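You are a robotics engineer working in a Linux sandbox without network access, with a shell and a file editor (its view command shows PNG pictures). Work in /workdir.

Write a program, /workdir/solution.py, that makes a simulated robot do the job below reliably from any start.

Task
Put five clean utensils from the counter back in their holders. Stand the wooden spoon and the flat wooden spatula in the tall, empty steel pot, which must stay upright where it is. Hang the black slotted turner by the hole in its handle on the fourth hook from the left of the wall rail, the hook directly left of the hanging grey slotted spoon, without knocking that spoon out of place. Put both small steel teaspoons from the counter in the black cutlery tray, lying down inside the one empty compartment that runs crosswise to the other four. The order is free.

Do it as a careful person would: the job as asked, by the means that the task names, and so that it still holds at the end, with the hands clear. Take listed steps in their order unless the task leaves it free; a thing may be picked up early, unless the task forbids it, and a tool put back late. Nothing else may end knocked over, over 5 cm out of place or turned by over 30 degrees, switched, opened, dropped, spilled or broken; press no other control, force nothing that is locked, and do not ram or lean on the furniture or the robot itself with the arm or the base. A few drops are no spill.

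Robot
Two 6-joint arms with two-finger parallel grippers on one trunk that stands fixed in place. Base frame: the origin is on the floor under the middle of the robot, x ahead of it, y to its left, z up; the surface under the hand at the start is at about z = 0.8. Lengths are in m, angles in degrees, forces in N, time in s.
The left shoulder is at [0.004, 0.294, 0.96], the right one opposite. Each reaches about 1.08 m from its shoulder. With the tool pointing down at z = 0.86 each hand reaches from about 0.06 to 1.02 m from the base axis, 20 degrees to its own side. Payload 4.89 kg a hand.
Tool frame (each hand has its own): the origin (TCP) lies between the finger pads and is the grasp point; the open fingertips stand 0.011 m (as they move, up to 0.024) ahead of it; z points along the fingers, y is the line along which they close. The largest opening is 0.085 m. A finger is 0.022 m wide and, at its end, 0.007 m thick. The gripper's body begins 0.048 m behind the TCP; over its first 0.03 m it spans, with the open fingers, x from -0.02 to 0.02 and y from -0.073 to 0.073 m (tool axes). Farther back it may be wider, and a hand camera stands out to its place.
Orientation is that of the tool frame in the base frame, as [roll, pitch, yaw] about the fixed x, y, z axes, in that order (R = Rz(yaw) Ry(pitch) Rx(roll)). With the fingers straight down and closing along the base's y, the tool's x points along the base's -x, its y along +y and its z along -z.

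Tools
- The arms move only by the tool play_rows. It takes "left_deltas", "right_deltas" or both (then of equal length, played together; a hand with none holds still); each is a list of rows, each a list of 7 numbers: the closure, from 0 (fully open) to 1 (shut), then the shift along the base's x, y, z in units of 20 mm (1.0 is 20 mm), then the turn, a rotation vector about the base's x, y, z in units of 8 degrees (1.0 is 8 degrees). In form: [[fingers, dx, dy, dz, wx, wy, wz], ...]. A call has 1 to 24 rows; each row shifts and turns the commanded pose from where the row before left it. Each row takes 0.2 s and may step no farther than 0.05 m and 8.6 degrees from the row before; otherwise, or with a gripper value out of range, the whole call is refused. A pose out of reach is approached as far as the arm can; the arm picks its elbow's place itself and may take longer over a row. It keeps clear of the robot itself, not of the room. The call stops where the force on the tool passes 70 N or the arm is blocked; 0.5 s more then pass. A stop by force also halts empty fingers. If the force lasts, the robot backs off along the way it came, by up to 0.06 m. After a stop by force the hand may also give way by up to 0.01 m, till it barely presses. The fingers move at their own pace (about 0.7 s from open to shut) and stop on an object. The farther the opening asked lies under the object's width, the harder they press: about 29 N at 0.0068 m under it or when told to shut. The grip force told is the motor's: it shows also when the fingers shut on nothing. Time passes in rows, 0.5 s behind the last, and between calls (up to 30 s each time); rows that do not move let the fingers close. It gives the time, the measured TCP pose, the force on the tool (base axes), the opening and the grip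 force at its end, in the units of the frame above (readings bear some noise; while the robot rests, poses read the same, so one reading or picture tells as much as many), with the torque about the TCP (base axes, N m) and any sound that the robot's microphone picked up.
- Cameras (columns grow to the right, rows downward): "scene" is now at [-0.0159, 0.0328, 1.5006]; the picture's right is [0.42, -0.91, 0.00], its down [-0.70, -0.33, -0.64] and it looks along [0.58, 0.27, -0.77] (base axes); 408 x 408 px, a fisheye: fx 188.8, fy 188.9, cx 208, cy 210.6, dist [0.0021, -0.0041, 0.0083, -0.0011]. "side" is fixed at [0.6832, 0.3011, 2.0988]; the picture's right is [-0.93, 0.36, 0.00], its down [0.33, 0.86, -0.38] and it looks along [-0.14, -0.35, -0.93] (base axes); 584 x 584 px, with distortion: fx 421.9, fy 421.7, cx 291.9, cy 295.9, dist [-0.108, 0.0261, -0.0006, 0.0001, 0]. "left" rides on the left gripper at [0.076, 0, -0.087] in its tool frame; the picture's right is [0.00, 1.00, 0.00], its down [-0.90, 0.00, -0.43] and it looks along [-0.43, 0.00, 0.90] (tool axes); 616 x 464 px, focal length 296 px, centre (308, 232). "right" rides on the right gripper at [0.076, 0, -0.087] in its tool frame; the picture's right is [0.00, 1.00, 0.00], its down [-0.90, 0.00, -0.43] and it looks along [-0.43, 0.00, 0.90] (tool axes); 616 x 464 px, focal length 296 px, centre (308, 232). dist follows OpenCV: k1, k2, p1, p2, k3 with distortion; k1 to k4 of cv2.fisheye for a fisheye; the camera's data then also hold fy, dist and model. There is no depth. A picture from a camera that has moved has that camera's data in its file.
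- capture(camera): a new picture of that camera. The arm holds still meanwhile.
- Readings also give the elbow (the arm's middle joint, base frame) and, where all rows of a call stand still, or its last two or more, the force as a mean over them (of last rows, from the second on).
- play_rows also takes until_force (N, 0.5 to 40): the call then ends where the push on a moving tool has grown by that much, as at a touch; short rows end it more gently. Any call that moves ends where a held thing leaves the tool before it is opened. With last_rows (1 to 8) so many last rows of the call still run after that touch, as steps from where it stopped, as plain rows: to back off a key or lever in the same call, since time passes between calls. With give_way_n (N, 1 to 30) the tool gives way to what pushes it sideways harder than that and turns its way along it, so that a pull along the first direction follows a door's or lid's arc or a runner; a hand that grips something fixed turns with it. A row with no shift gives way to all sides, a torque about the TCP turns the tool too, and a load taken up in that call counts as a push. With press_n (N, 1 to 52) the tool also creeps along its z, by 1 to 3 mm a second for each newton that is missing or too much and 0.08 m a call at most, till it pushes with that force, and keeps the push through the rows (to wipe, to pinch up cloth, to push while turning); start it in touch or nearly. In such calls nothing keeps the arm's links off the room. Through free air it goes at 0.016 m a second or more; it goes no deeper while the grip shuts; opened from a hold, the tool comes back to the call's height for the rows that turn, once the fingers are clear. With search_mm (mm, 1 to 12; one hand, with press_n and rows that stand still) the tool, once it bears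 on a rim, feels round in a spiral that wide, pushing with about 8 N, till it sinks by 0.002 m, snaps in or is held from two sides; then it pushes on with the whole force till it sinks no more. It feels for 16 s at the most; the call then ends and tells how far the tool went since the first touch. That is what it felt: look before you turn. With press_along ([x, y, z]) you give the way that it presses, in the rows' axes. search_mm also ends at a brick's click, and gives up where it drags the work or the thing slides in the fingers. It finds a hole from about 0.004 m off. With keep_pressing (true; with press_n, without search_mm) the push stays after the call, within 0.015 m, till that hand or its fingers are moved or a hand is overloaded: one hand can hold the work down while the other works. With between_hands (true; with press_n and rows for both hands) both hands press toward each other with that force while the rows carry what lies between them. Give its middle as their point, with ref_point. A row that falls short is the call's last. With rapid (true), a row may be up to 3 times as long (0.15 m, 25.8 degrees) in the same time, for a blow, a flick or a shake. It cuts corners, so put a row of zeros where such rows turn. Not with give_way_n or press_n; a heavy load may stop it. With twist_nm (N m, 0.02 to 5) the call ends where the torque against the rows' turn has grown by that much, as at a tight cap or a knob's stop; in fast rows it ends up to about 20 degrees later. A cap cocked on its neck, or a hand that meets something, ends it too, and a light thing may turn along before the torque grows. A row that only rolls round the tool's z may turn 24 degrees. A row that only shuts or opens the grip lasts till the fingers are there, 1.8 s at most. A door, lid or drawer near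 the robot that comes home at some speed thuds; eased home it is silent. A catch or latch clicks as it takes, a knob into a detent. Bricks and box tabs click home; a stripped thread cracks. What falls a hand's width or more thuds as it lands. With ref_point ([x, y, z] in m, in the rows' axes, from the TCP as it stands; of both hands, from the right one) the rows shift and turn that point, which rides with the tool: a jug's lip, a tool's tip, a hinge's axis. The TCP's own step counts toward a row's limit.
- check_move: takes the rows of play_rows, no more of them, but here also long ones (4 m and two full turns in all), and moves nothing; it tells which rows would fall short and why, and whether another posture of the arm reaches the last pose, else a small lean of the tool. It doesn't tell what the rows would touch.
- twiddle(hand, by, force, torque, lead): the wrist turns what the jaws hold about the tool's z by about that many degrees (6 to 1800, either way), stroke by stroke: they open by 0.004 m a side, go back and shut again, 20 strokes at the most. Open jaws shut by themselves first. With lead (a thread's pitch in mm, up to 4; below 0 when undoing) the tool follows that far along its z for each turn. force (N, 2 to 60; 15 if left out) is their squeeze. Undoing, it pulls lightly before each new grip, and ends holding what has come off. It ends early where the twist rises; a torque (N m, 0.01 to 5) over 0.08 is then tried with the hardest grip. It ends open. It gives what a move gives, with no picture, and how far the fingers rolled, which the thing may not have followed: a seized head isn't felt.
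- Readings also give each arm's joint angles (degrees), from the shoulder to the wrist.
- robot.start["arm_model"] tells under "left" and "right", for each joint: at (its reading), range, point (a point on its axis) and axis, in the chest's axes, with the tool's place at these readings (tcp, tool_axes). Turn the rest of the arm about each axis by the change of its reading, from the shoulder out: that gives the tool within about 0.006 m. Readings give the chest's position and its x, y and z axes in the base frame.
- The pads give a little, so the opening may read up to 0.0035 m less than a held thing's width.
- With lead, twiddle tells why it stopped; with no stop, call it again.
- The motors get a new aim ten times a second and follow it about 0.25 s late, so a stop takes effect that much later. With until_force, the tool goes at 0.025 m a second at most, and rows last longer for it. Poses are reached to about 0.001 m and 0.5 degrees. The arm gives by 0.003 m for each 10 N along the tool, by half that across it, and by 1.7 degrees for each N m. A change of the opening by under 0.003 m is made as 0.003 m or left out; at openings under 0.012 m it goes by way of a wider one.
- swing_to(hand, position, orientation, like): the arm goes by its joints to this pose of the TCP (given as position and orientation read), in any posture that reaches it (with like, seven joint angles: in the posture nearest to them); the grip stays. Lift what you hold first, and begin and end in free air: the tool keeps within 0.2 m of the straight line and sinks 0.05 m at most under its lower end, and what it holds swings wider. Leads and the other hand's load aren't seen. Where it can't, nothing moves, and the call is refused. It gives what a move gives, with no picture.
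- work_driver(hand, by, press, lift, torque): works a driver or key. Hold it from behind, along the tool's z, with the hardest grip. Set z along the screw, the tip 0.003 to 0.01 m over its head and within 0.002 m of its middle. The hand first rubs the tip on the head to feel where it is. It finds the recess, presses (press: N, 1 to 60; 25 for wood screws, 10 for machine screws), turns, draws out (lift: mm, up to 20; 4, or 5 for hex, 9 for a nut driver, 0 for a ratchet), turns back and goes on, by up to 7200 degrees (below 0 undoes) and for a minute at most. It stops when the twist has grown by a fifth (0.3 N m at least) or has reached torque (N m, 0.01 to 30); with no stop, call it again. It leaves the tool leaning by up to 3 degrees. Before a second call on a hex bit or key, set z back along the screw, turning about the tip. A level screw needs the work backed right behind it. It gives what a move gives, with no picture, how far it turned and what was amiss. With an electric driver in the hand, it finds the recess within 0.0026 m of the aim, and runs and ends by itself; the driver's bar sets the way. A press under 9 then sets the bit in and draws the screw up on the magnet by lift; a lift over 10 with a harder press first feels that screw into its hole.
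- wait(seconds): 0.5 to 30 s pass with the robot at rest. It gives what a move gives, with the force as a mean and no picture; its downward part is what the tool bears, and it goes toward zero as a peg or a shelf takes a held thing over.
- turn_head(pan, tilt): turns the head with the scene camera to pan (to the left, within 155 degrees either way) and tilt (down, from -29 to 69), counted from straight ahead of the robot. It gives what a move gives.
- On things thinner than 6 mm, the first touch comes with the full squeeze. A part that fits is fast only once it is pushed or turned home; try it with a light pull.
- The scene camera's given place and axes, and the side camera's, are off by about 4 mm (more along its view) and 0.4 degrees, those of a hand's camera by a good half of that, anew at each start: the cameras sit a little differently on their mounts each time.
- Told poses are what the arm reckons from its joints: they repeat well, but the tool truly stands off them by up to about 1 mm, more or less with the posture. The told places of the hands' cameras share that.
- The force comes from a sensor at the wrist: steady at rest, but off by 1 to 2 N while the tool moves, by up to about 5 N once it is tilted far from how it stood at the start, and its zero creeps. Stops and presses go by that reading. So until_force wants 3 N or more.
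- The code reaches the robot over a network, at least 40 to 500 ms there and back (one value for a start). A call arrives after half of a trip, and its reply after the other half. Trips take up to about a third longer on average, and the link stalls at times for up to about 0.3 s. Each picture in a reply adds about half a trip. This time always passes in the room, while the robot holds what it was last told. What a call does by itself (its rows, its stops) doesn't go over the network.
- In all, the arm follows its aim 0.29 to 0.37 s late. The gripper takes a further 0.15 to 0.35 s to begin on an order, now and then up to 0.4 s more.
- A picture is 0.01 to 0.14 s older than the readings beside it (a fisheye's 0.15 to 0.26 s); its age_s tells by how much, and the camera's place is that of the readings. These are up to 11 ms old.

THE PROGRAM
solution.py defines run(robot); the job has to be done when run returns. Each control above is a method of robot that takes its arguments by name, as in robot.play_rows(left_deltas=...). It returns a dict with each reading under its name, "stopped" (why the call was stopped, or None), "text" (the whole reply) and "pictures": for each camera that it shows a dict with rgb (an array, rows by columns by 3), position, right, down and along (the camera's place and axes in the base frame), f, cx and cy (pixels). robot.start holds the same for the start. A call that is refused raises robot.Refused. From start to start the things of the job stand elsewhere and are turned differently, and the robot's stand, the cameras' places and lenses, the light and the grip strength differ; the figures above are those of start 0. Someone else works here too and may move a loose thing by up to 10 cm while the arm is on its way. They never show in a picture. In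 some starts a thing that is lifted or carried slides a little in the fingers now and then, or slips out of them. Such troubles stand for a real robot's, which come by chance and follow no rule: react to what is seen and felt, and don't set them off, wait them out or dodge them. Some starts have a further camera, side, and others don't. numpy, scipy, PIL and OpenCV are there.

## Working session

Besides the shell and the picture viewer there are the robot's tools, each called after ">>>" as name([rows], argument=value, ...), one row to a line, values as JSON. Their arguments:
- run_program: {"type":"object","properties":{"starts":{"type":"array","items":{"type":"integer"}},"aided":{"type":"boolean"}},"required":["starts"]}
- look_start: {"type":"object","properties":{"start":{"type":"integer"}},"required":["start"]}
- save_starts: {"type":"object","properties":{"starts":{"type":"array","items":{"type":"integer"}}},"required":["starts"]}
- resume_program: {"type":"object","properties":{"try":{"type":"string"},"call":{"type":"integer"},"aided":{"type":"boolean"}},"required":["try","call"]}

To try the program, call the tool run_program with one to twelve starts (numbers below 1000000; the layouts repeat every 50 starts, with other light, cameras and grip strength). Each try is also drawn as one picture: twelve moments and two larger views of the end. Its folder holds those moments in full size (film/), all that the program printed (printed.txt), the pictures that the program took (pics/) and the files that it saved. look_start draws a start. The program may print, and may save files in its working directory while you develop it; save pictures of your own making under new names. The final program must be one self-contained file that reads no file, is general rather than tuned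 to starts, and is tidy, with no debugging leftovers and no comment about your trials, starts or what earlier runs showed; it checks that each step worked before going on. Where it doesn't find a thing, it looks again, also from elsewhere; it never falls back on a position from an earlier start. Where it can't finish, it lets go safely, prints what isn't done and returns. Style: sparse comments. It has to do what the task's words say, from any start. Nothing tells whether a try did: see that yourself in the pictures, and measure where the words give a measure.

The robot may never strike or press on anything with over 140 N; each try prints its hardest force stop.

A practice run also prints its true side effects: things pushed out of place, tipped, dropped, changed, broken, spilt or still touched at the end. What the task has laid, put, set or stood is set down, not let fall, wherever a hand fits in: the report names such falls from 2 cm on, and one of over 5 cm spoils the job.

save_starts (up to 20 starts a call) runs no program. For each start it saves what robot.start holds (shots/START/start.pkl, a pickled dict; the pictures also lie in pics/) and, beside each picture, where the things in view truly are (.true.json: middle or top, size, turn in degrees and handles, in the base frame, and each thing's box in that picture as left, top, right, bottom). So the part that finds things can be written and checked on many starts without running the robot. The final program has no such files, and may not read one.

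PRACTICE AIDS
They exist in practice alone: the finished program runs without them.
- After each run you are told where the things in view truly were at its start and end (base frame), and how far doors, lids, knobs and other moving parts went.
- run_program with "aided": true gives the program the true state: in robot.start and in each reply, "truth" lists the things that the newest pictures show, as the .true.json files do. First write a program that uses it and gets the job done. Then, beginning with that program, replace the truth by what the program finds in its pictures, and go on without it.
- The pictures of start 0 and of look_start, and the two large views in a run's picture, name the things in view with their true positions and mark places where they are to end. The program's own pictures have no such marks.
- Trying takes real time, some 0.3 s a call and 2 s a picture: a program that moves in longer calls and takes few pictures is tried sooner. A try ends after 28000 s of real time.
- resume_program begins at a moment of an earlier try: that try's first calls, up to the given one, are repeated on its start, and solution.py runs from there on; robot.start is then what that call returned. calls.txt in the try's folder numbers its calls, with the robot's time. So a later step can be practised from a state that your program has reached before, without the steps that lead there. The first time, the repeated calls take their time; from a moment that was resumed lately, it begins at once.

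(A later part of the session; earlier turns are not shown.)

>>> run_program(starts=[0,1,3,4,5,7,11,15,16,20,33,38])

```text
start 0: the program ran to its end; ended at 9 s after 9 calls; force stops 0; side effects: none; picture: runs/008_start0/film.png
truly, at the start (base frame, m): wooden spoon middle [0.32, 0.12, 0.808], turned -90.0 degrees; oil pot top [0.511, 0.197, 0.804], turned -5.0 degrees; wooden spatula middle [0.24, 0.12, 0.806], turned -90.0 degrees; turner middle [0.54, -0.01, 0.81], turned -180.0 degrees; fourth utensil rail hook top [0.887, -0.057, 1.405], turned -90.0 degrees; teaspoon middle [0.663, 0.157, 0.807], turned 89.0 degrees; cutlery tray top [0.39, -0.092, 0.804], turned 0.0 degrees; teaspoon middle [0.584, -0.215, 0.807], turned -100.0 degrees; slotted spoon middle [0.888, -0.15, 1.247], turned 173.0 degrees
truly, at the end (base frame, m): wooden spoon middle [0.32, 0.12, 0.808], turned -90.0 degrees; oil pot top [0.511, 0.197, 0.804], turned -5.0 degrees; wooden spatula middle [0.24, 0.12, 0.806], turned -90.0 degrees; turner middle [0.54, -0.01, 0.81], turned -180.0 degrees; fourth utensil rail hook top [0.887, -0.057, 1.405], turned -90.0 degrees; teaspoon middle [0.663, 0.157, 0.807], turned 89.0 degrees; cutlery tray top [0.39, -0.092, 0.804], turned 0.0 degrees; teaspoon middle [0.584, -0.215, 0.807], turned -100.0 degrees; slotted spoon middle [0.888, -0.15, 1.247], turned 173.0 degrees
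truly, parts that move: kitchen scale tare button slides from 0 (shut) to 2 (open) mm: -0 at the start, -0 to -0 on the way, -0 at the end; socket switch turns from -7 (shut) to 7 (open) degrees: -7 at the start, -7 to -7 on the way, -7 at the end
 8.5 [0.5799, 0.1192, 1.3601] [179.8, 79.9, 180.0] [ 28  -2   0 104 180 118   5] F [-3.1, 0.2, -0.1] T [-0.03, -0.11, -0.05] w 0.0851 0.0
 8.5 [0.5797, -0.1704, 1.3598] [179.1, 79.9, 179.2] [ 21  -7   0 108 181 110   4] F [0.0, 2.9, -3.7] T [0.0, -0.49, -0.35] w 0.0851 0.0

start 1: the program ran to its end; ended at 9 s after 9 calls; force stops 0; side effects: none; picture: runs/008_start1/film.png
truly, at the start (base frame, m): wooden spoon middle [0.387, 0.269, 0.808], turned -89.0 degrees; oil pot top [0.524, 0.265, 0.804], turned -40.0 degrees; wooden spatula middle [0.29, 0.17, 0.806], turned -90.0 degrees; turner middle [0.59, 0.04, 0.81], turned -180.0 degrees; fourth utensil rail hook top [0.937, -0.007, 1.405], turned -90.0 degrees; teaspoon middle [0.55, 0.13, 0.807], turned -180.0 degrees; cutlery tray top [0.44, -0.042, 0.804], turned 0.0 degrees; teaspoon middle [0.63, -0.211, 0.807], turned -95.0 degrees; slotted spoon middle [0.938, -0.1, 1.247], turned 173.0 degrees; spoon middle [0.486, -0.243, 0.813], turned -96.0 degrees; soup spoon middle [0.555, -0.243, 0.813], turned -96.0 degrees; sponge middle [0.538, -0.395, 0.816]; cutlery tray middle [0.44, -0.18, 0.825], turned 0.0 degrees; fork middle [0.419, -0.213, 0.815], turned 89.0 degrees; soup spoon middle [0.529, -0.183, 0.813], turned 84.0 degrees; spoon middle [0.462, -0.183, 0.813], turned 84.0 degrees
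truly, at the end (base frame, m): wooden spoon middle [0.387, 0.269, 0.808], turned -89.0 degrees; oil pot top [0.524, 0.265, 0.804], turned -40.0 degrees; wooden spatula middle [0.29, 0.17, 0.806], turned -90.0 degrees; turner middle [0.59, 0.04, 0.81], turned -180.0 degrees; fourth utensil rail hook top [0.937, -0.007, 1.405], turned -90.0 degrees; teaspoon middle [0.55, 0.13, 0.807], turned -180.0 degrees; cutlery tray top [0.44, -0.042, 0.804], turned 0.0 degrees; teaspoon middle [0.63, -0.211, 0.807], turned -95.0 degrees; slotted spoon middle [0.938, -0.1, 1.247], turned 173.0 degrees
 8.7 [0.5795, 0.12, 1.3602] [179.7, 80.1, 179.6] [ 28  -2   0 104 181 117   5] F [-2.7, 0.4, 3.4] T [0.04, 0.44, -0.17] w 0.0853 0.1
 8.7 [0.5793, -0.1706, 1.3598] [178.5, 79.7, 178.7] [ 21  -7   0 108 180 110   4] F [0.4, -3.6, -1.4] T [0.06, 0.05, 0.38] w 0.0853 0.1

start 3: the program ran to its end; ended at 9 s after 9 calls; force stops 0; side effects: none; picture: runs/008_start3/film.png
truly, at the start (base frame, m): wooden spoon middle [0.368, 0.134, 0.808], turned -93.0 degrees; oil pot top [0.561, 0.162, 0.804], turned 152.0 degrees; wooden spatula middle [0.29, 0.07, 0.806], turned -90.0 degrees; turner middle [0.59, -0.06, 0.81], turned -180.0 degrees; fourth utensil rail hook top [0.937, -0.107, 1.405], turned -90.0 degrees; teaspoon middle [0.55, 0.03, 0.807], turned -180.0 degrees; cutlery tray top [0.44, -0.142, 0.804], turned 0.0 degrees; teaspoon middle [0.625, -0.224, 0.807], turned 90.0 degrees; slotted spoon middle [0.938, -0.2, 1.247], turned 173.0 degrees
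truly, at the end (base frame, m): wooden spoon middle [0.368, 0.134, 0.808], turned -93.0 degrees; oil pot top [0.561, 0.162, 0.804], turned 152.0 degrees; wooden spatula middle [0.29, 0.07, 0.806], turned -90.0 degrees; turner middle [0.59, -0.06, 0.81], turned -180.0 degrees; fourth utensil rail hook top [0.937, -0.107, 1.405], turned -90.0 degrees; teaspoon middle [0.55, 0.03, 0.807], turned -180.0 degrees; cutlery tray top [0.44, -0.142, 0.804], turned 0.0 degrees; teaspoon middle [0.625, -0.224, 0.807], turned 90.0 degrees; slotted spoon middle [0.938, -0.2, 1.247], turned 173.0 degrees
 8.8 [0.5789, 0.1198, 1.3598] [-179.0, 79.9, -179.2] [ 28  -2   0 104 180 117   5] F [0.4, 1.5, -1.4] T [-0.14, -0.19, -0.41] w 0.0852 0.0
 8.8 [0.5797, -0.1702, 1.3599] [179.0, 79.9, 179.1] [ 21  -7   0 108 181 110   4] F [1.2, 0.6, -2.2] T [-0.02, -0.22, -0.07] w 0.0852 0.1

start 4: the program ran to its end; ended at 12 s after 9 calls; force stops 0; side effects: none; picture: runs/008_start4/film.png
truly, at the start (base frame, m): wooden spoon middle [0.32, 0.12, 0.808], turned -90.0 degrees; oil pot top [0.5, 0.28, 0.804], turned -160.0 degrees; wooden spatula middle [0.24, 0.12, 0.806], turned -90.0 degrees; turner middle [0.522, 0.028, 0.81], turned 177.0 degrees; fourth utensil rail hook top [0.887, -0.057, 1.405], turned -90.0 degrees; teaspoon middle [0.473, 0.108, 0.807], turned 0.0 degrees; cutlery tray top [0.39, -0.092, 0.804], turned 0.0 degrees; teaspoon middle [0.615, -0.16, 0.807], turned 110.0 degrees; slotted spoon middle [0.888, -0.15, 1.247], turned 173.0 degrees
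truly, at the end (base frame, m): wooden spoon middle [0.32, 0.12, 0.808], turned -90.0 degrees; oil pot top [0.5, 0.28, 0.804], turned -160.0 degrees; wooden spatula middle [0.24, 0.12, 0.806], turned -90.0 degrees; turner middle [0.522, 0.028, 0.81], turned 177.0 degrees; fourth utensil rail hook top [0.887, -0.057, 1.405], turned -90.0 degrees; teaspoon middle [0.473, 0.108, 0.807], turned 0.0 degrees; cutlery tray top [0.39, -0.092, 0.804], turned 0.0 degrees; teaspoon middle [0.615, -0.16, 0.807], turned 110.0 degrees; slotted spoon middle [0.888, -0.15, 1.247], turned 173.0 degrees
truly, parts that move: kitchen scale tare button slides from 0 (shut) to 2 (open) mm: -0 at the start, -0 to -0 on the way, -0 at the end; socket switch turns from -7 (shut) to 7 (open) degrees: -7 at the start, -7 to -7 on the way, -7 at the end
 10.8 [0.58, 0.1195, 1.3594] [-179.0, 79.9, -178.9] [ 28  -2   0 104 180 118   6] F [-1.1, 0.8, 1.9] T [-0.03, 0.26, -0.16] w 0.085 0.0
 10.8 [0.5796, -0.1709, 1.3593] [-179.4, 80.0, -179.3] [ 21  -7   0 109 181 110   4] F [0.1, -2.6, -2.3] T [-0.06, -0.3, 0.39] w 0.085 0.1

start 5: the program ran to its end; ended at 9 s after 9 calls; force stops 0; side effects: none; picture: runs/008_start5/film.png
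truly, at the start (base frame, m): wooden spoon middle [0.32, 0.07, 0.808], turned -90.0 degrees; oil pot top [0.542, 0.191, 0.804], turned 88.0 degrees; wooden spatula middle [0.24, 0.07, 0.806], turned -90.0 degrees; turner middle [0.54, -0.06, 0.81], turned 180.0 degrees; fourth utensil rail hook top [0.887, -0.107, 1.405], turned -90.0 degrees; teaspoon middle [0.477, 0.062, 0.807], turned -29.0 degrees; cutlery tray top [0.39, -0.142, 0.804], turned 0.0 degrees; teaspoon middle [0.571, -0.308, 0.807], turned 92.0 degrees; slotted spoon middle [0.888, -0.2, 1.247], turned 173.0 degrees; pan support middle [0.632, 0.461, 0.912], turned -94.0 degrees; steel pot for used oil middle [0.542, 0.191, 0.858], turned 88.0 degrees; right burner knob middle [0.511, 0.507, 0.858], turned to -0.0 degrees (shut 0.0, open 170.0)
truly, at the end (base frame, m): wooden spoon middle [0.32, 0.07, 0.808], turned -90.0 degrees; oil pot top [0.542, 0.191, 0.804], turned 88.0 degrees; wooden spatula middle [0.24, 0.07, 0.806], turned -90.0 degrees; turner middle [0.54, -0.06, 0.81], turned 180.0 degrees; fourth utensil rail hook top [0.887, -0.107, 1.405], turned -90.0 degrees; teaspoon middle [0.477, 0.062, 0.807], turned -29.0 degrees; cutlery tray top [0.39, -0.142, 0.804], turned 0.0 degrees; teaspoon middle [0.571, -0.308, 0.807], turned 92.0 degrees; slotted spoon middle [0.888, -0.2, 1.247], turned 173.0 degrees
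truly, parts that move: right burner knob turns from 0 (shut) to 170 (open) degrees: -0 at the start, -0 to -0 on the way, -0 at the end; kitchen scale tare button slides from 0 (shut) to 2 (open) mm: -0 at the start, -0 to -0 on the way, -0 at the end; socket switch turns from -7 (shut) to 7 (open) degrees: -7 at the start, -7 to -7 on the way, -7 at the end
 8.8 [0.5798, 0.12, 1.3598] [178.9, 79.9, 179.2] [ 28  -2   0 104 180 118   5] F [2.3, 0.5, -2.0] T [0.0, -0.22, -0.08] w 0.0853 0.0
 8.8 [0.5804, -0.1701, 1.3597] [179.8, 80.1, 179.8] [ 21  -7   0 108 181 110   4] F [-4.4, 0.7, -3.6] T [0.04, -0.57, -0.07] w 0.0853 0.1

start 7: the program ran to its end; ended at 10 s after 9 calls; force stops 0; side effects: none; picture: runs/008_start7/film.png
truly, at the start (base frame, m): wooden spoon middle [0.32, 0.17, 0.808], turned -90.0 degrees; oil pot top [0.497, 0.317, 0.804], turned 12.0 degrees; wooden spatula middle [0.24, 0.17, 0.806], turned -90.0 degrees; turner middle [0.54, 0.04, 0.81], turned -180.0 degrees; fourth utensil rail hook top [0.887, -0.007, 1.405], turned -90.0 degrees; teaspoon middle [0.653, 0.208, 0.807], turned -102.0 degrees; cutlery tray top [0.39, -0.042, 0.804], turned 0.0 degrees; teaspoon middle [0.59, -0.117, 0.807], turned 78.0 degrees; slotted spoon middle [0.888, -0.1, 1.247], turned 173.0 degrees; soup spoon middle [0.505, -0.243, 0.813], turned -96.0 degrees; spoon middle [0.436, -0.243, 0.813], turned -96.0 degrees; sponge middle [0.488, -0.395, 0.816]; soup spoon middle [0.479, -0.183, 0.813], turned 84.0 degrees; cutlery tray middle [0.39, -0.18, 0.825], turned 0.0 degrees; spoon middle [0.412, -0.183, 0.813], turned 84.0 degrees
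truly, at the end (base frame, m): wooden spoon middle [0.32, 0.17, 0.808], turned -90.0 degrees; oil pot top [0.497, 0.317, 0.804], turned 12.0 degrees; wooden spatula middle [0.24, 0.17, 0.806], turned -90.0 degrees; turner middle [0.54, 0.04, 0.81], turned -180.0 degrees; fourth utensil rail hook top [0.887, -0.007, 1.405], turned -90.0 degrees; teaspoon middle [0.653, 0.208, 0.807], turned -102.0 degrees; cutlery tray top [0.39, -0.042, 0.804], turned 0.0 degrees; teaspoon middle [0.59, -0.117, 0.807], turned 78.0 degrees; slotted spoon middle [0.888, -0.1, 1.247], turned 173.0 degrees
truly, parts that move: kitchen scale tare button slides from 0 (shut) to 2 (open) mm: -0 at the start, -0 to -0 on the way, -0 at the end; socket switch turns from -7 (shut) to 7 (open) degrees: -7 at the start, -7 to -7 on the way, -7 at the end
 9.2 [0.5795, 0.1189, 1.3594] [178.8, 79.9, 178.8] [ 28  -2   0 104 181 117   5] F [2.5, -0.5, 0.2] T [0.05, 0.05, 0.04] w 0.0853 0.1
 9.2 [0.58, -0.1702, 1.3602] [-179.2, 80.0, -179.0] [ 21  -7   0 108 181 110   4] F [0.5, 1.0, 1.7] T [-0.08, 0.27, -0.08] w 0.0853 0.1

start 11: the program ran to its end; ended at 9 s after 9 calls; force stops 0; side effects: none; picture: runs/008_start11/film.png
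truly, at the start (base frame, m): wooden spoon middle [0.414, 0.209, 0.808], turned -102.0 degrees; oil pot top [0.559, 0.211, 0.804], turned -102.0 degrees; wooden spatula middle [0.29, 0.12, 0.806], turned -90.0 degrees; turner middle [0.59, -0.01, 0.81], turned -180.0 degrees; fourth utensil rail hook top [0.937, -0.057, 1.405], turned -90.0 degrees; teaspoon middle [0.686, 0.242, 0.807], turned 103.0 degrees; cutlery tray top [0.44, -0.092, 0.804], turned 0.0 degrees; teaspoon middle [0.676, -0.266, 0.807], turned 83.0 degrees; slotted spoon middle [0.938, -0.15, 1.247], turned 173.0 degrees
truly, at the end (base frame, m): wooden spoon middle [0.414, 0.209, 0.808], turned -102.0 degrees; oil pot top [0.559, 0.211, 0.804], turned -102.0 degrees; wooden spatula middle [0.29, 0.12, 0.806], turned -90.0 degrees; turner middle [0.59, -0.01, 0.81], turned -180.0 degrees; fourth utensil rail hook top [0.937, -0.057, 1.405], turned -90.0 degrees; teaspoon middle [0.686, 0.242, 0.807], turned 103.0 degrees; cutlery tray top [0.44, -0.092, 0.804], turned 0.0 degrees; teaspoon middle [0.676, -0.266, 0.807], turned 83.0 degrees; slotted spoon middle [0.938, -0.15, 1.247], turned 173.0 degrees
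 8.8 [0.5798, 0.1191, 1.3594] [179.2, 79.9, 179.4] [ 28  -2   0 104 180 118   5] F [4.6, -0.2, -5.6] T [0.05, -0.62, -0.05] w 0.0853 0.0
 8.8 [0.5801, -0.1709, 1.3593] [179.6, 79.8, 179.8] [ 20  -7   0 108 181 110   4] F [-0.3, 2.4, 2.4] T [0.01, 0.36, -0.35] w 0.0853 0.1

start 15: the program ran to its end; ended at 14 s after 9 calls; force stops 0; side effects: none; picture: runs/008_start15/film.png
truly, at the start (base frame, m): wooden spoon middle [0.32, 0.17, 0.808], turned -90.0 degrees; oil pot top [0.475, 0.304, 0.804], turned -112.0 degrees; wooden spatula middle [0.24, 0.17, 0.806], turned -90.0 degrees; turner middle [0.54, 0.04, 0.81], turned -180.0 degrees; fourth utensil rail hook top [0.887, -0.007, 1.405], turned -90.0 degrees; teaspoon middle [0.454, 0.116, 0.807], turned -8.0 degrees; cutlery tray top [0.39, -0.042, 0.804], turned 0.0 degrees; teaspoon middle [0.638, -0.066, 0.807], turned 5.0 degrees; slotted spoon middle [0.888, -0.1, 1.247], turned 173.0 degrees; soup spoon middle [0.505, -0.243, 0.813], turned -96.0 degrees; spoon middle [0.436, -0.243, 0.813], turned -96.0 degrees; sponge middle [0.488, -0.395, 0.816]; soup spoon middle [0.479, -0.183, 0.813], turned 84.0 degrees; cutlery tray middle [0.39, -0.18, 0.825], turned 0.0 degrees; spoon middle [0.412, -0.183, 0.813], turned 84.0 degrees
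truly, at the end (base frame, m): wooden spoon middle [0.32, 0.17, 0.808], turned -90.0 degrees; oil pot top [0.475, 0.304, 0.804], turned -112.0 degrees; wooden spatula middle [0.24, 0.17, 0.806], turned -90.0 degrees; turner middle [0.54, 0.04, 0.81], turned -180.0 degrees; fourth utensil rail hook top [0.887, -0.007, 1.405], turned -90.0 degrees; teaspoon middle [0.454, 0.116, 0.807], turned -8.0 degrees; cutlery tray top [0.39, -0.042, 0.804], turned 0.0 degrees; teaspoon middle [0.638, -0.066, 0.807], turned 5.0 degrees; slotted spoon middle [0.888, -0.1, 1.247], turned 173.0 degrees
truly, parts that move: kitchen scale tare button slides from 0 (shut) to 2 (open) mm: -0 at the start, -0 to -0 on the way, -0 at the end; socket switch turns from -7 (shut) to 7 (open) degrees: -7 at the start, -7 to -7 on the way, -7 at the end
 12.5 [0.5799, 0.1203, 1.3595] [179.5, 79.7, 179.4] [ 28  -2   0 104 180 117   5] F [-1.9, 2.8, -4.7] T [-0.1, -0.69, -0.48] w 0.0853 0.0
 12.5 [0.5797, -0.1706, 1.36] [179.6, 80.0, 179.8] [ 21  -7   0 108 181 110   4] F [-2.0, -3.7, 0.6] T [0.05, 0.02, 0.63] w 0.0853 0.0

start 16: the program ran to its end; ended at 12 s after 9 calls; force stops 0; side effects: none; picture: runs/008_start16/film.png
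truly, at the start (base frame, m): wooden spoon middle [0.377, 0.151, 0.808], turned -94.0 degrees; oil pot top [0.63, 0.195, 0.804], turned -87.0 degrees; wooden spatula middle [0.29, 0.12, 0.806], turned -90.0 degrees; turner middle [0.59, -0.01, 0.81], turned -180.0 degrees; fourth utensil rail hook top [0.937, -0.057, 1.405], turned -90.0 degrees; teaspoon middle [0.491, 0.288, 0.807], turned -68.0 degrees; cutlery tray top [0.44, -0.092, 0.804], turned 0.0 degrees; teaspoon middle [0.661, -0.245, 0.807], turned 46.0 degrees; slotted spoon middle [0.938, -0.15, 1.247], turned 173.0 degrees
truly, at the end (base frame, m): wooden spoon middle [0.377, 0.151, 0.808], turned -94.0 degrees; oil pot top [0.63, 0.195, 0.804], turned -87.0 degrees; wooden spatula middle [0.29, 0.12, 0.806], turned -90.0 degrees; turner middle [0.59, -0.01, 0.81], turned -180.0 degrees; fourth utensil rail hook top [0.937, -0.057, 1.405], turned -90.0 degrees; teaspoon middle [0.491, 0.288, 0.807], turned -68.0 degrees; cutlery tray top [0.44, -0.092, 0.804], turned 0.0 degrees; teaspoon middle [0.661, -0.245, 0.807], turned 46.0 degrees; slotted spoon middle [0.938, -0.15, 1.247], turned 173.0 degrees
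 11.2 [0.5798, 0.1188, 1.3606] [179.1, 80.1, 179.0] [ 28  -2   0 104 181 117   5] F [3.8, 4.5, -0.6] T [-0.13, 0.01, -0.68] w 0.0851 0.1
 11.2 [0.5795, -0.17, 1.3599] [178.9, 80.0, 179.0] [ 21  -7   0 108 181 110   4] F [-0.5, -1.4, -2.5] T [0.06, -0.28, 0.25] w 0.0851 0.0

start 20: the program ran to its end; ended at 10 s after 9 calls; force stops 0; side effects: none; picture: runs/008_start20/film.png
truly, at the start (base frame, m): wooden spoon middle [0.351, 0.215, 0.808], turned -83.0 degrees; oil pot top [0.569, 0.269, 0.804], turned -36.0 degrees; wooden spatula middle [0.243, 0.21, 0.806], turned 80.0 degrees; turner middle [0.54, -0.01, 0.81], turned 180.0 degrees; fourth utensil rail hook top [0.887, -0.057, 1.405], turned -90.0 degrees; teaspoon middle [0.548, 0.085, 0.807], turned -160.0 degrees; cutlery tray top [0.39, -0.092, 0.804], turned 0.0 degrees; teaspoon middle [0.656, -0.098, 0.807], turned -12.0 degrees; slotted spoon middle [0.888, -0.15, 1.247], turned 173.0 degrees
truly, at the end (base frame, m): wooden spoon middle [0.351, 0.215, 0.808], turned -83.0 degrees; oil pot top [0.569, 0.269, 0.804], turned -36.0 degrees; wooden spatula middle [0.243, 0.21, 0.806], turned 80.0 degrees; turner middle [0.54, -0.01, 0.81], turned 180.0 degrees; fourth utensil rail hook top [0.887, -0.057, 1.405], turned -90.0 degrees; teaspoon middle [0.548, 0.085, 0.807], turned -160.0 degrees; cutlery tray top [0.39, -0.092, 0.804], turned 0.0 degrees; teaspoon middle [0.656, -0.098, 0.807], turned -12.0 degrees; slotted spoon middle [0.888, -0.15, 1.247], turned 173.0 degrees
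truly, parts that move: kitchen scale tare button slides from 0 (shut) to 2 (open) mm: -0 at the start, -0 to -0 on the way, -0 at the end; second socket switch turns from -7 (shut) to 7 (open) degrees: 7 at the start, 7 to 7 on the way, 7 at the end
 9.2 [0.5797, 0.1197, 1.3601] [179.8, 80.0, 179.6] [ 28  -2   0 104 181 117   5] F [3.8, 4.8, -0.4] T [-0.09, 0.04, -0.72] w 0.0851 0.0
 9.2 [0.5795, -0.1707, 1.3599] [179.3, 80.0, 179.5] [ 21  -7   0 108 181 110   4] F [-2.0, -2.3, -1.9] T [0.11, -0.4, 0.33] w 0.0851 0.1

start 33: the program ran to its end; ended at 11 s after 9 calls; force stops 0; side effects: none; picture: runs/008_start33/film.png
truly, at the start (base frame, m): wooden spoon middle [0.32, 0.07, 0.808], turned -90.0 degrees; oil pot top [0.589, 0.162, 0.804], turned 73.0 degrees; wooden spatula middle [0.24, 0.07, 0.806], turned -90.0 degrees; turner middle [0.54, -0.06, 0.81], turned 180.0 degrees; fourth utensil rail hook top [0.887, -0.107, 1.405], turned -90.0 degrees; teaspoon middle [0.445, 0.204, 0.807], turned 96.0 degrees; cutlery tray top [0.39, -0.142, 0.804], turned 0.0 degrees; teaspoon middle [0.58, -0.251, 0.807], turned 95.0 degrees; slotted spoon middle [0.888, -0.2, 1.247], turned 173.0 degrees
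truly, at the end (base frame, m): wooden spoon middle [0.32, 0.07, 0.808], turned -90.0 degrees; oil pot top [0.589, 0.162, 0.804], turned 73.0 degrees; wooden spatula middle [0.24, 0.07, 0.806], turned -90.0 degrees; turner middle [0.54, -0.06, 0.81], turned 180.0 degrees; fourth utensil rail hook top [0.887, -0.107, 1.405], turned -90.0 degrees; teaspoon middle [0.445, 0.204, 0.807], turned 96.0 degrees; cutlery tray top [0.39, -0.142, 0.804], turned 0.0 degrees; teaspoon middle [0.58, -0.251, 0.807], turned 95.0 degrees; slotted spoon middle [0.888, -0.2, 1.247], turned 173.0 degrees
truly, parts that move: kitchen scale tare button slides from 0 (shut) to 2 (open) mm: -0 at the start, -0 to -0 on the way, -0 at the end
 10.4 [0.5794, 0.1197, 1.3595] [-179.6, 80.0, -179.9] [ 28  -2   0 104 181 117   5] F [0.5, 2.5, -0.2] T [-0.06, 0.01, -0.3] w 0.0853 0.1
 10.4 [0.5795, -0.1707, 1.3593] [-179.4, 79.8, -179.2] [ 20  -7   0 108 181 110   4] F [2.7, -0.5, 0.7] T [0.11, 0.1, -0.02] w 0.0853 0.1

start 38: the program ran to its end; ended at 9 s after 9 calls; force stops 0; side effects: none; picture: runs/008_start38/film.png
truly, at the start (base frame, m): wooden spoon middle [0.37, 0.07, 0.808], turned -90.0 degrees; oil pot top [0.549, 0.121, 0.804], turned -1.0 degrees; wooden spatula middle [0.29, 0.07, 0.806], turned -90.0 degrees; turner middle [0.59, -0.06, 0.81], turned -180.0 degrees; fourth utensil rail hook top [0.937, -0.107, 1.405], turned -90.0 degrees; teaspoon middle [0.55, 0.03, 0.807], turned -180.0 degrees; cutlery tray top [0.44, -0.142, 0.804], turned 0.0 degrees; teaspoon middle [0.684, -0.28, 0.807], turned 92.0 degrees; slotted spoon middle [0.938, -0.2, 1.247], turned 173.0 degrees
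truly, at the end (base frame, m): wooden spoon middle [0.37, 0.07, 0.808], turned -90.0 degrees; oil pot top [0.549, 0.121, 0.804], turned -1.0 degrees; wooden spatula middle [0.29, 0.07, 0.806], turned -90.0 degrees; turner middle [0.59, -0.06, 0.81], turned -180.0 degrees; fourth utensil rail hook top [0.937, -0.107, 1.405], turned -90.0 degrees; teaspoon middle [0.55, 0.03, 0.807], turned -180.0 degrees; cutlery tray top [0.44, -0.142, 0.804], turned 0.0 degrees; teaspoon middle [0.684, -0.28, 0.807], turned 92.0 degrees; slotted spoon middle [0.938, -0.2, 1.247], turned 173.0 degrees
 8.7 [0.5795, 0.1198, 1.3609] [179.2, 80.1, 179.2] [ 28  -2   0 104 181 118   5] F [-1.4, 2.1, 0.8] T [-0.17, 0.11, -0.22] w 0.0851 0.2
 8.7 [0.58, -0.1701, 1.3602] [179.5, 80.1, 179.7] [ 21  -7   0 108 181 110   4] F [0.4, -2.8, 2.4] T [0.11, 0.24, 0.36] w 0.0851 0.0
```

```bash
cd /workdir; ls; ls dev runs view | head -100; cat dev/common.py; cat dev/base1.py
```

```text
dev
pics
runs
shots
solution.py
start0
view
dev:
base0.py
base1.py
common.py
kin.py
path.py
sh.py
summ.py
t1.py
t2.py
t3.py
t4.py
t5.py
t6.py
t7.py
t8.py
t9.py

runs:
003_start0
004_start0
005_start0
006_start0
007_start0
008_start0
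008_start1
008_start11
008_start15
008_start16
008_start20
008_start3
008_start33
008_start38
008_start4
008_start5
008_start7

view:
a.png
b.png
import pickle, json, glob, numpy as np, os, cv2
def load(s):
    return pickle.load(open(f'/workdir/shots/{s}/start.pkl','rb'))
def truth(s):
    th={}
    for f in glob.glob(f'/workdir/shots/{s}/pics/*.true.json'):
        for t in json.load(open(f))['things']:
            th[(t['name'],tuple(t.get('centre',t.get('top',()))))]=t
    return [th[k] for k in sorted(th)]
def grid(ims,cols,scale=1):
    h=max(i.shape[0] for i in ims); w=max(i.shape[1] for i in ims)
    rows=(len(ims)+cols-1)//cols
    o=np.zeros((rows*h,cols*w,3),np.uint8)
    for k,i in enumerate(ims):
        if i.ndim==2: i=np.dstack([i]*3)
        o[k//cols*h:k//cols*h+i.shape[0],k%cols*w:k%cols*w+i.shape[1]]=i
    if scale!=1: o=cv2.resize(o,None,fx=scale,fy=scale,interpolation=cv2.INTER_CUBIC if scale>1 else cv2.INTER_AREA)
    return o
def save(n,im): cv2.imwrite('/workdir/view/'+n+'.png',np.ascontiguousarray(im[...,::-1]) if im.ndim==3 else im)
def shots(d):
    return [pickle.load(open(f,'rb')) for f in sorted(glob.glob(f'/workdir/runs/{d}*/shot*.pkl'))]
def project(p,P):
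    d=np.asarray(P,float)-p['position']
    z=d@p['along']
    return np.stack([p['cx']+p['f']*(d@p['right'])/z,p['cy']+p['f']*(d@p['down'])/z],-1)
def ray(p,uv):
    uv=np.asarray(uv,float)
    d=p['along']+((uv[...,0:1]-p['cx'])*p['right']+(uv[...,1:2]-p['cy'])*p['down'])/p['f']
    return d/np.linalg.norm(d,axis=-1,keepdims=True)
def rect(p,o,a,b,na,nb,res,interp=cv2.INTER_CUBIC):
    i,j=np.meshgrid(np.arange(na),np.arange(nb))
    P=np.asarray(o,float)+i[...,None]*res*np.asarray(a,float)+j[...,None]*res*np.asarray(b,float)
    uv=(project(p,P)-0.5).astype(np.float32)
    return cv2.remap(p['rgb'],uv[...,0],uv[...,1],interp)
def gridlines(im,step,col=(255,0,0)):
    im=im.copy()
    im[::step,::3]=col; im[::3,::step]=col
    return im
def ray_any(p,uv):
    K=np.array([[p['f'],0,p['cx']],[0,p.get('fy',p['f']),p['cy']],[0,0,1.]])
    pt=np.array(uv,float).reshape(-1,1,2)
    if p.get('model')=='fisheye': n=cv2.fisheye.undistortPoints(pt,K,np.array(p['dist'],float))
    elif 'dist' in p: n=cv2.undistortPoints(pt,K,np.array(p['dist'],float))
    else: n=cv2.undistortPoints(pt,K,None)
    n=n.reshape(2); d=p['along']+n[0]*p['right']+n[1]*p['down']; return d/np.linalg.norm(d)
def tri(obs):
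    A=np.zeros((3,3)); b=np.zeros(3)
    for p,uv in obs:
        d=ray_any(p,uv); Q=np.eye(3)-np.outer(d,d); A+=Q; b+=Q@p['position']
    return np.linalg.solve(A,b)
import numpy as np, cv2, pickle, time
from scipy.spatial.transform import Rotation as Rot
X, Y, Z = np.eye(3)
def rot(axis, deg):
    return Rot.from_rotvec(np.radians(deg) * np.asarray(axis, float) / np.linalg.norm(axis)).as_matrix()
def tool(heading, pitch=0.0):
    return rot(Z, heading) @ rot(Y, -pitch) @ np.diag([1., -1., -1.])
def unit(v): return np.asarray(v,float)/np.linalg.norm(v)
def cam_pose(eye, target, top):
    a = unit(np.subtract(target, eye)); up = unit(top - a * (a @ top))
    c, s = 0.9025, 0.4308
    x = c * up - s * a; z = s * up + c * a
    R = np.column_stack([x, np.cross(z, x), z])
    return np.asarray(eye) - R @ [0.076, 0, -0.087], R

class Bot:
    def __init__(s, robot, closure=None):
        s.r = robot; s.last = dict(robot.start); s.closure = closure or {'left': 0., 'right': 0.}; s.n = 0
        s.aim = {h: s.pose(h) for h in ('left', 'right')}
    def pose(s, h):
        return np.array(s.last[h + '_position']), Rot.from_euler('xyz', s.last[h + '_orientation'], degrees=True).as_matrix()
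    def poses(s, h, poses, **k):
        for i in range(0, len(poses), 24):
            rows = []; p0, R0 = s.aim[h]
            for p, R in poses[i:i + 24]:
                rows.append([float(x) for x in (s.closure[h], *((p - p0) / 0.02), *(Rot.from_matrix(R @ R0.T).as_rotvec(degrees=True) / 8))]); p0, R0 = p, R
            r = s.r.play_rows(**{h + '_deltas': rows}, **k); s.last.update(r)
            s.aim[h] = p0, R0
            p, R = s.pose(h)
            if r['stopped'] or np.linalg.norm(p - p0) > 0.006 or Rot.from_matrix(R @ R0.T).magnitude() > 0.04:
                print('STOP', r['stopped'], np.round(p - p0, 4)); s.aim[h] = p, R
                break
        return r
    def move(s, h, p, R=None, speed=1.0, **k):
        p0, R0 = s.aim[h]
        R = R0 if R is None else R
        d = np.asarray(p) - p0; w = Rot.from_matrix(R @ R0.T).as_rotvec(degrees=True)
        n = int(np.ceil(max(np.linalg.norm(d) / 0.045, np.linalg.norm(w) / 8.0, 1e-6) / speed))
        ts = list(np.arange(1, n + 1) / n) + ([] if k else [1, 1])
        return s.poses(h, [(p0 + d * t, Rot.from_rotvec(w * t, degrees=True).as_matrix() @ R0) for t in ts], **k)
    def grip(s, h, c):
        s.closure[h] = c
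        return s.poses(h, [s.aim[h]])
    def wait(s, t=0.5):
        s.last.update(s.r.wait(seconds=t))
    def shot(s, cam, tag=''):
        r = s.r.capture(camera=cam); s.last.update(r)
        p = dict(r['pictures'][cam]); p['tag'] = tag; p['cam'] = cam
        p['read'] = {k: v for k, v in s.last.items() if k != 'pictures'}
        with open(f'shot{s.n:03d}_{tag}.pkl', 'wb') as f: pickle.dump(p, f)
        s.n += 1
        return p
    def show(s, h, tag=''):
        print(tag, s.last['clock'], s.last[h + '_position'], s.last[h + '_orientation'], np.round(s.last[h + '_joint angles']).astype(int), 'F', s.last[h + '_contact_force'], 'T', s.last[h + '_torque'], 'w', s.last[h+'_gripper_width'], s.last[h+'_gripper_force'])
    def true(s, name):
        return [t for t in s.last['truth']['things'] if t['name'] == name] if isinstance(s.last['truth'], dict) else [t for t in s.last['truth'] if t['name'] == name]
```

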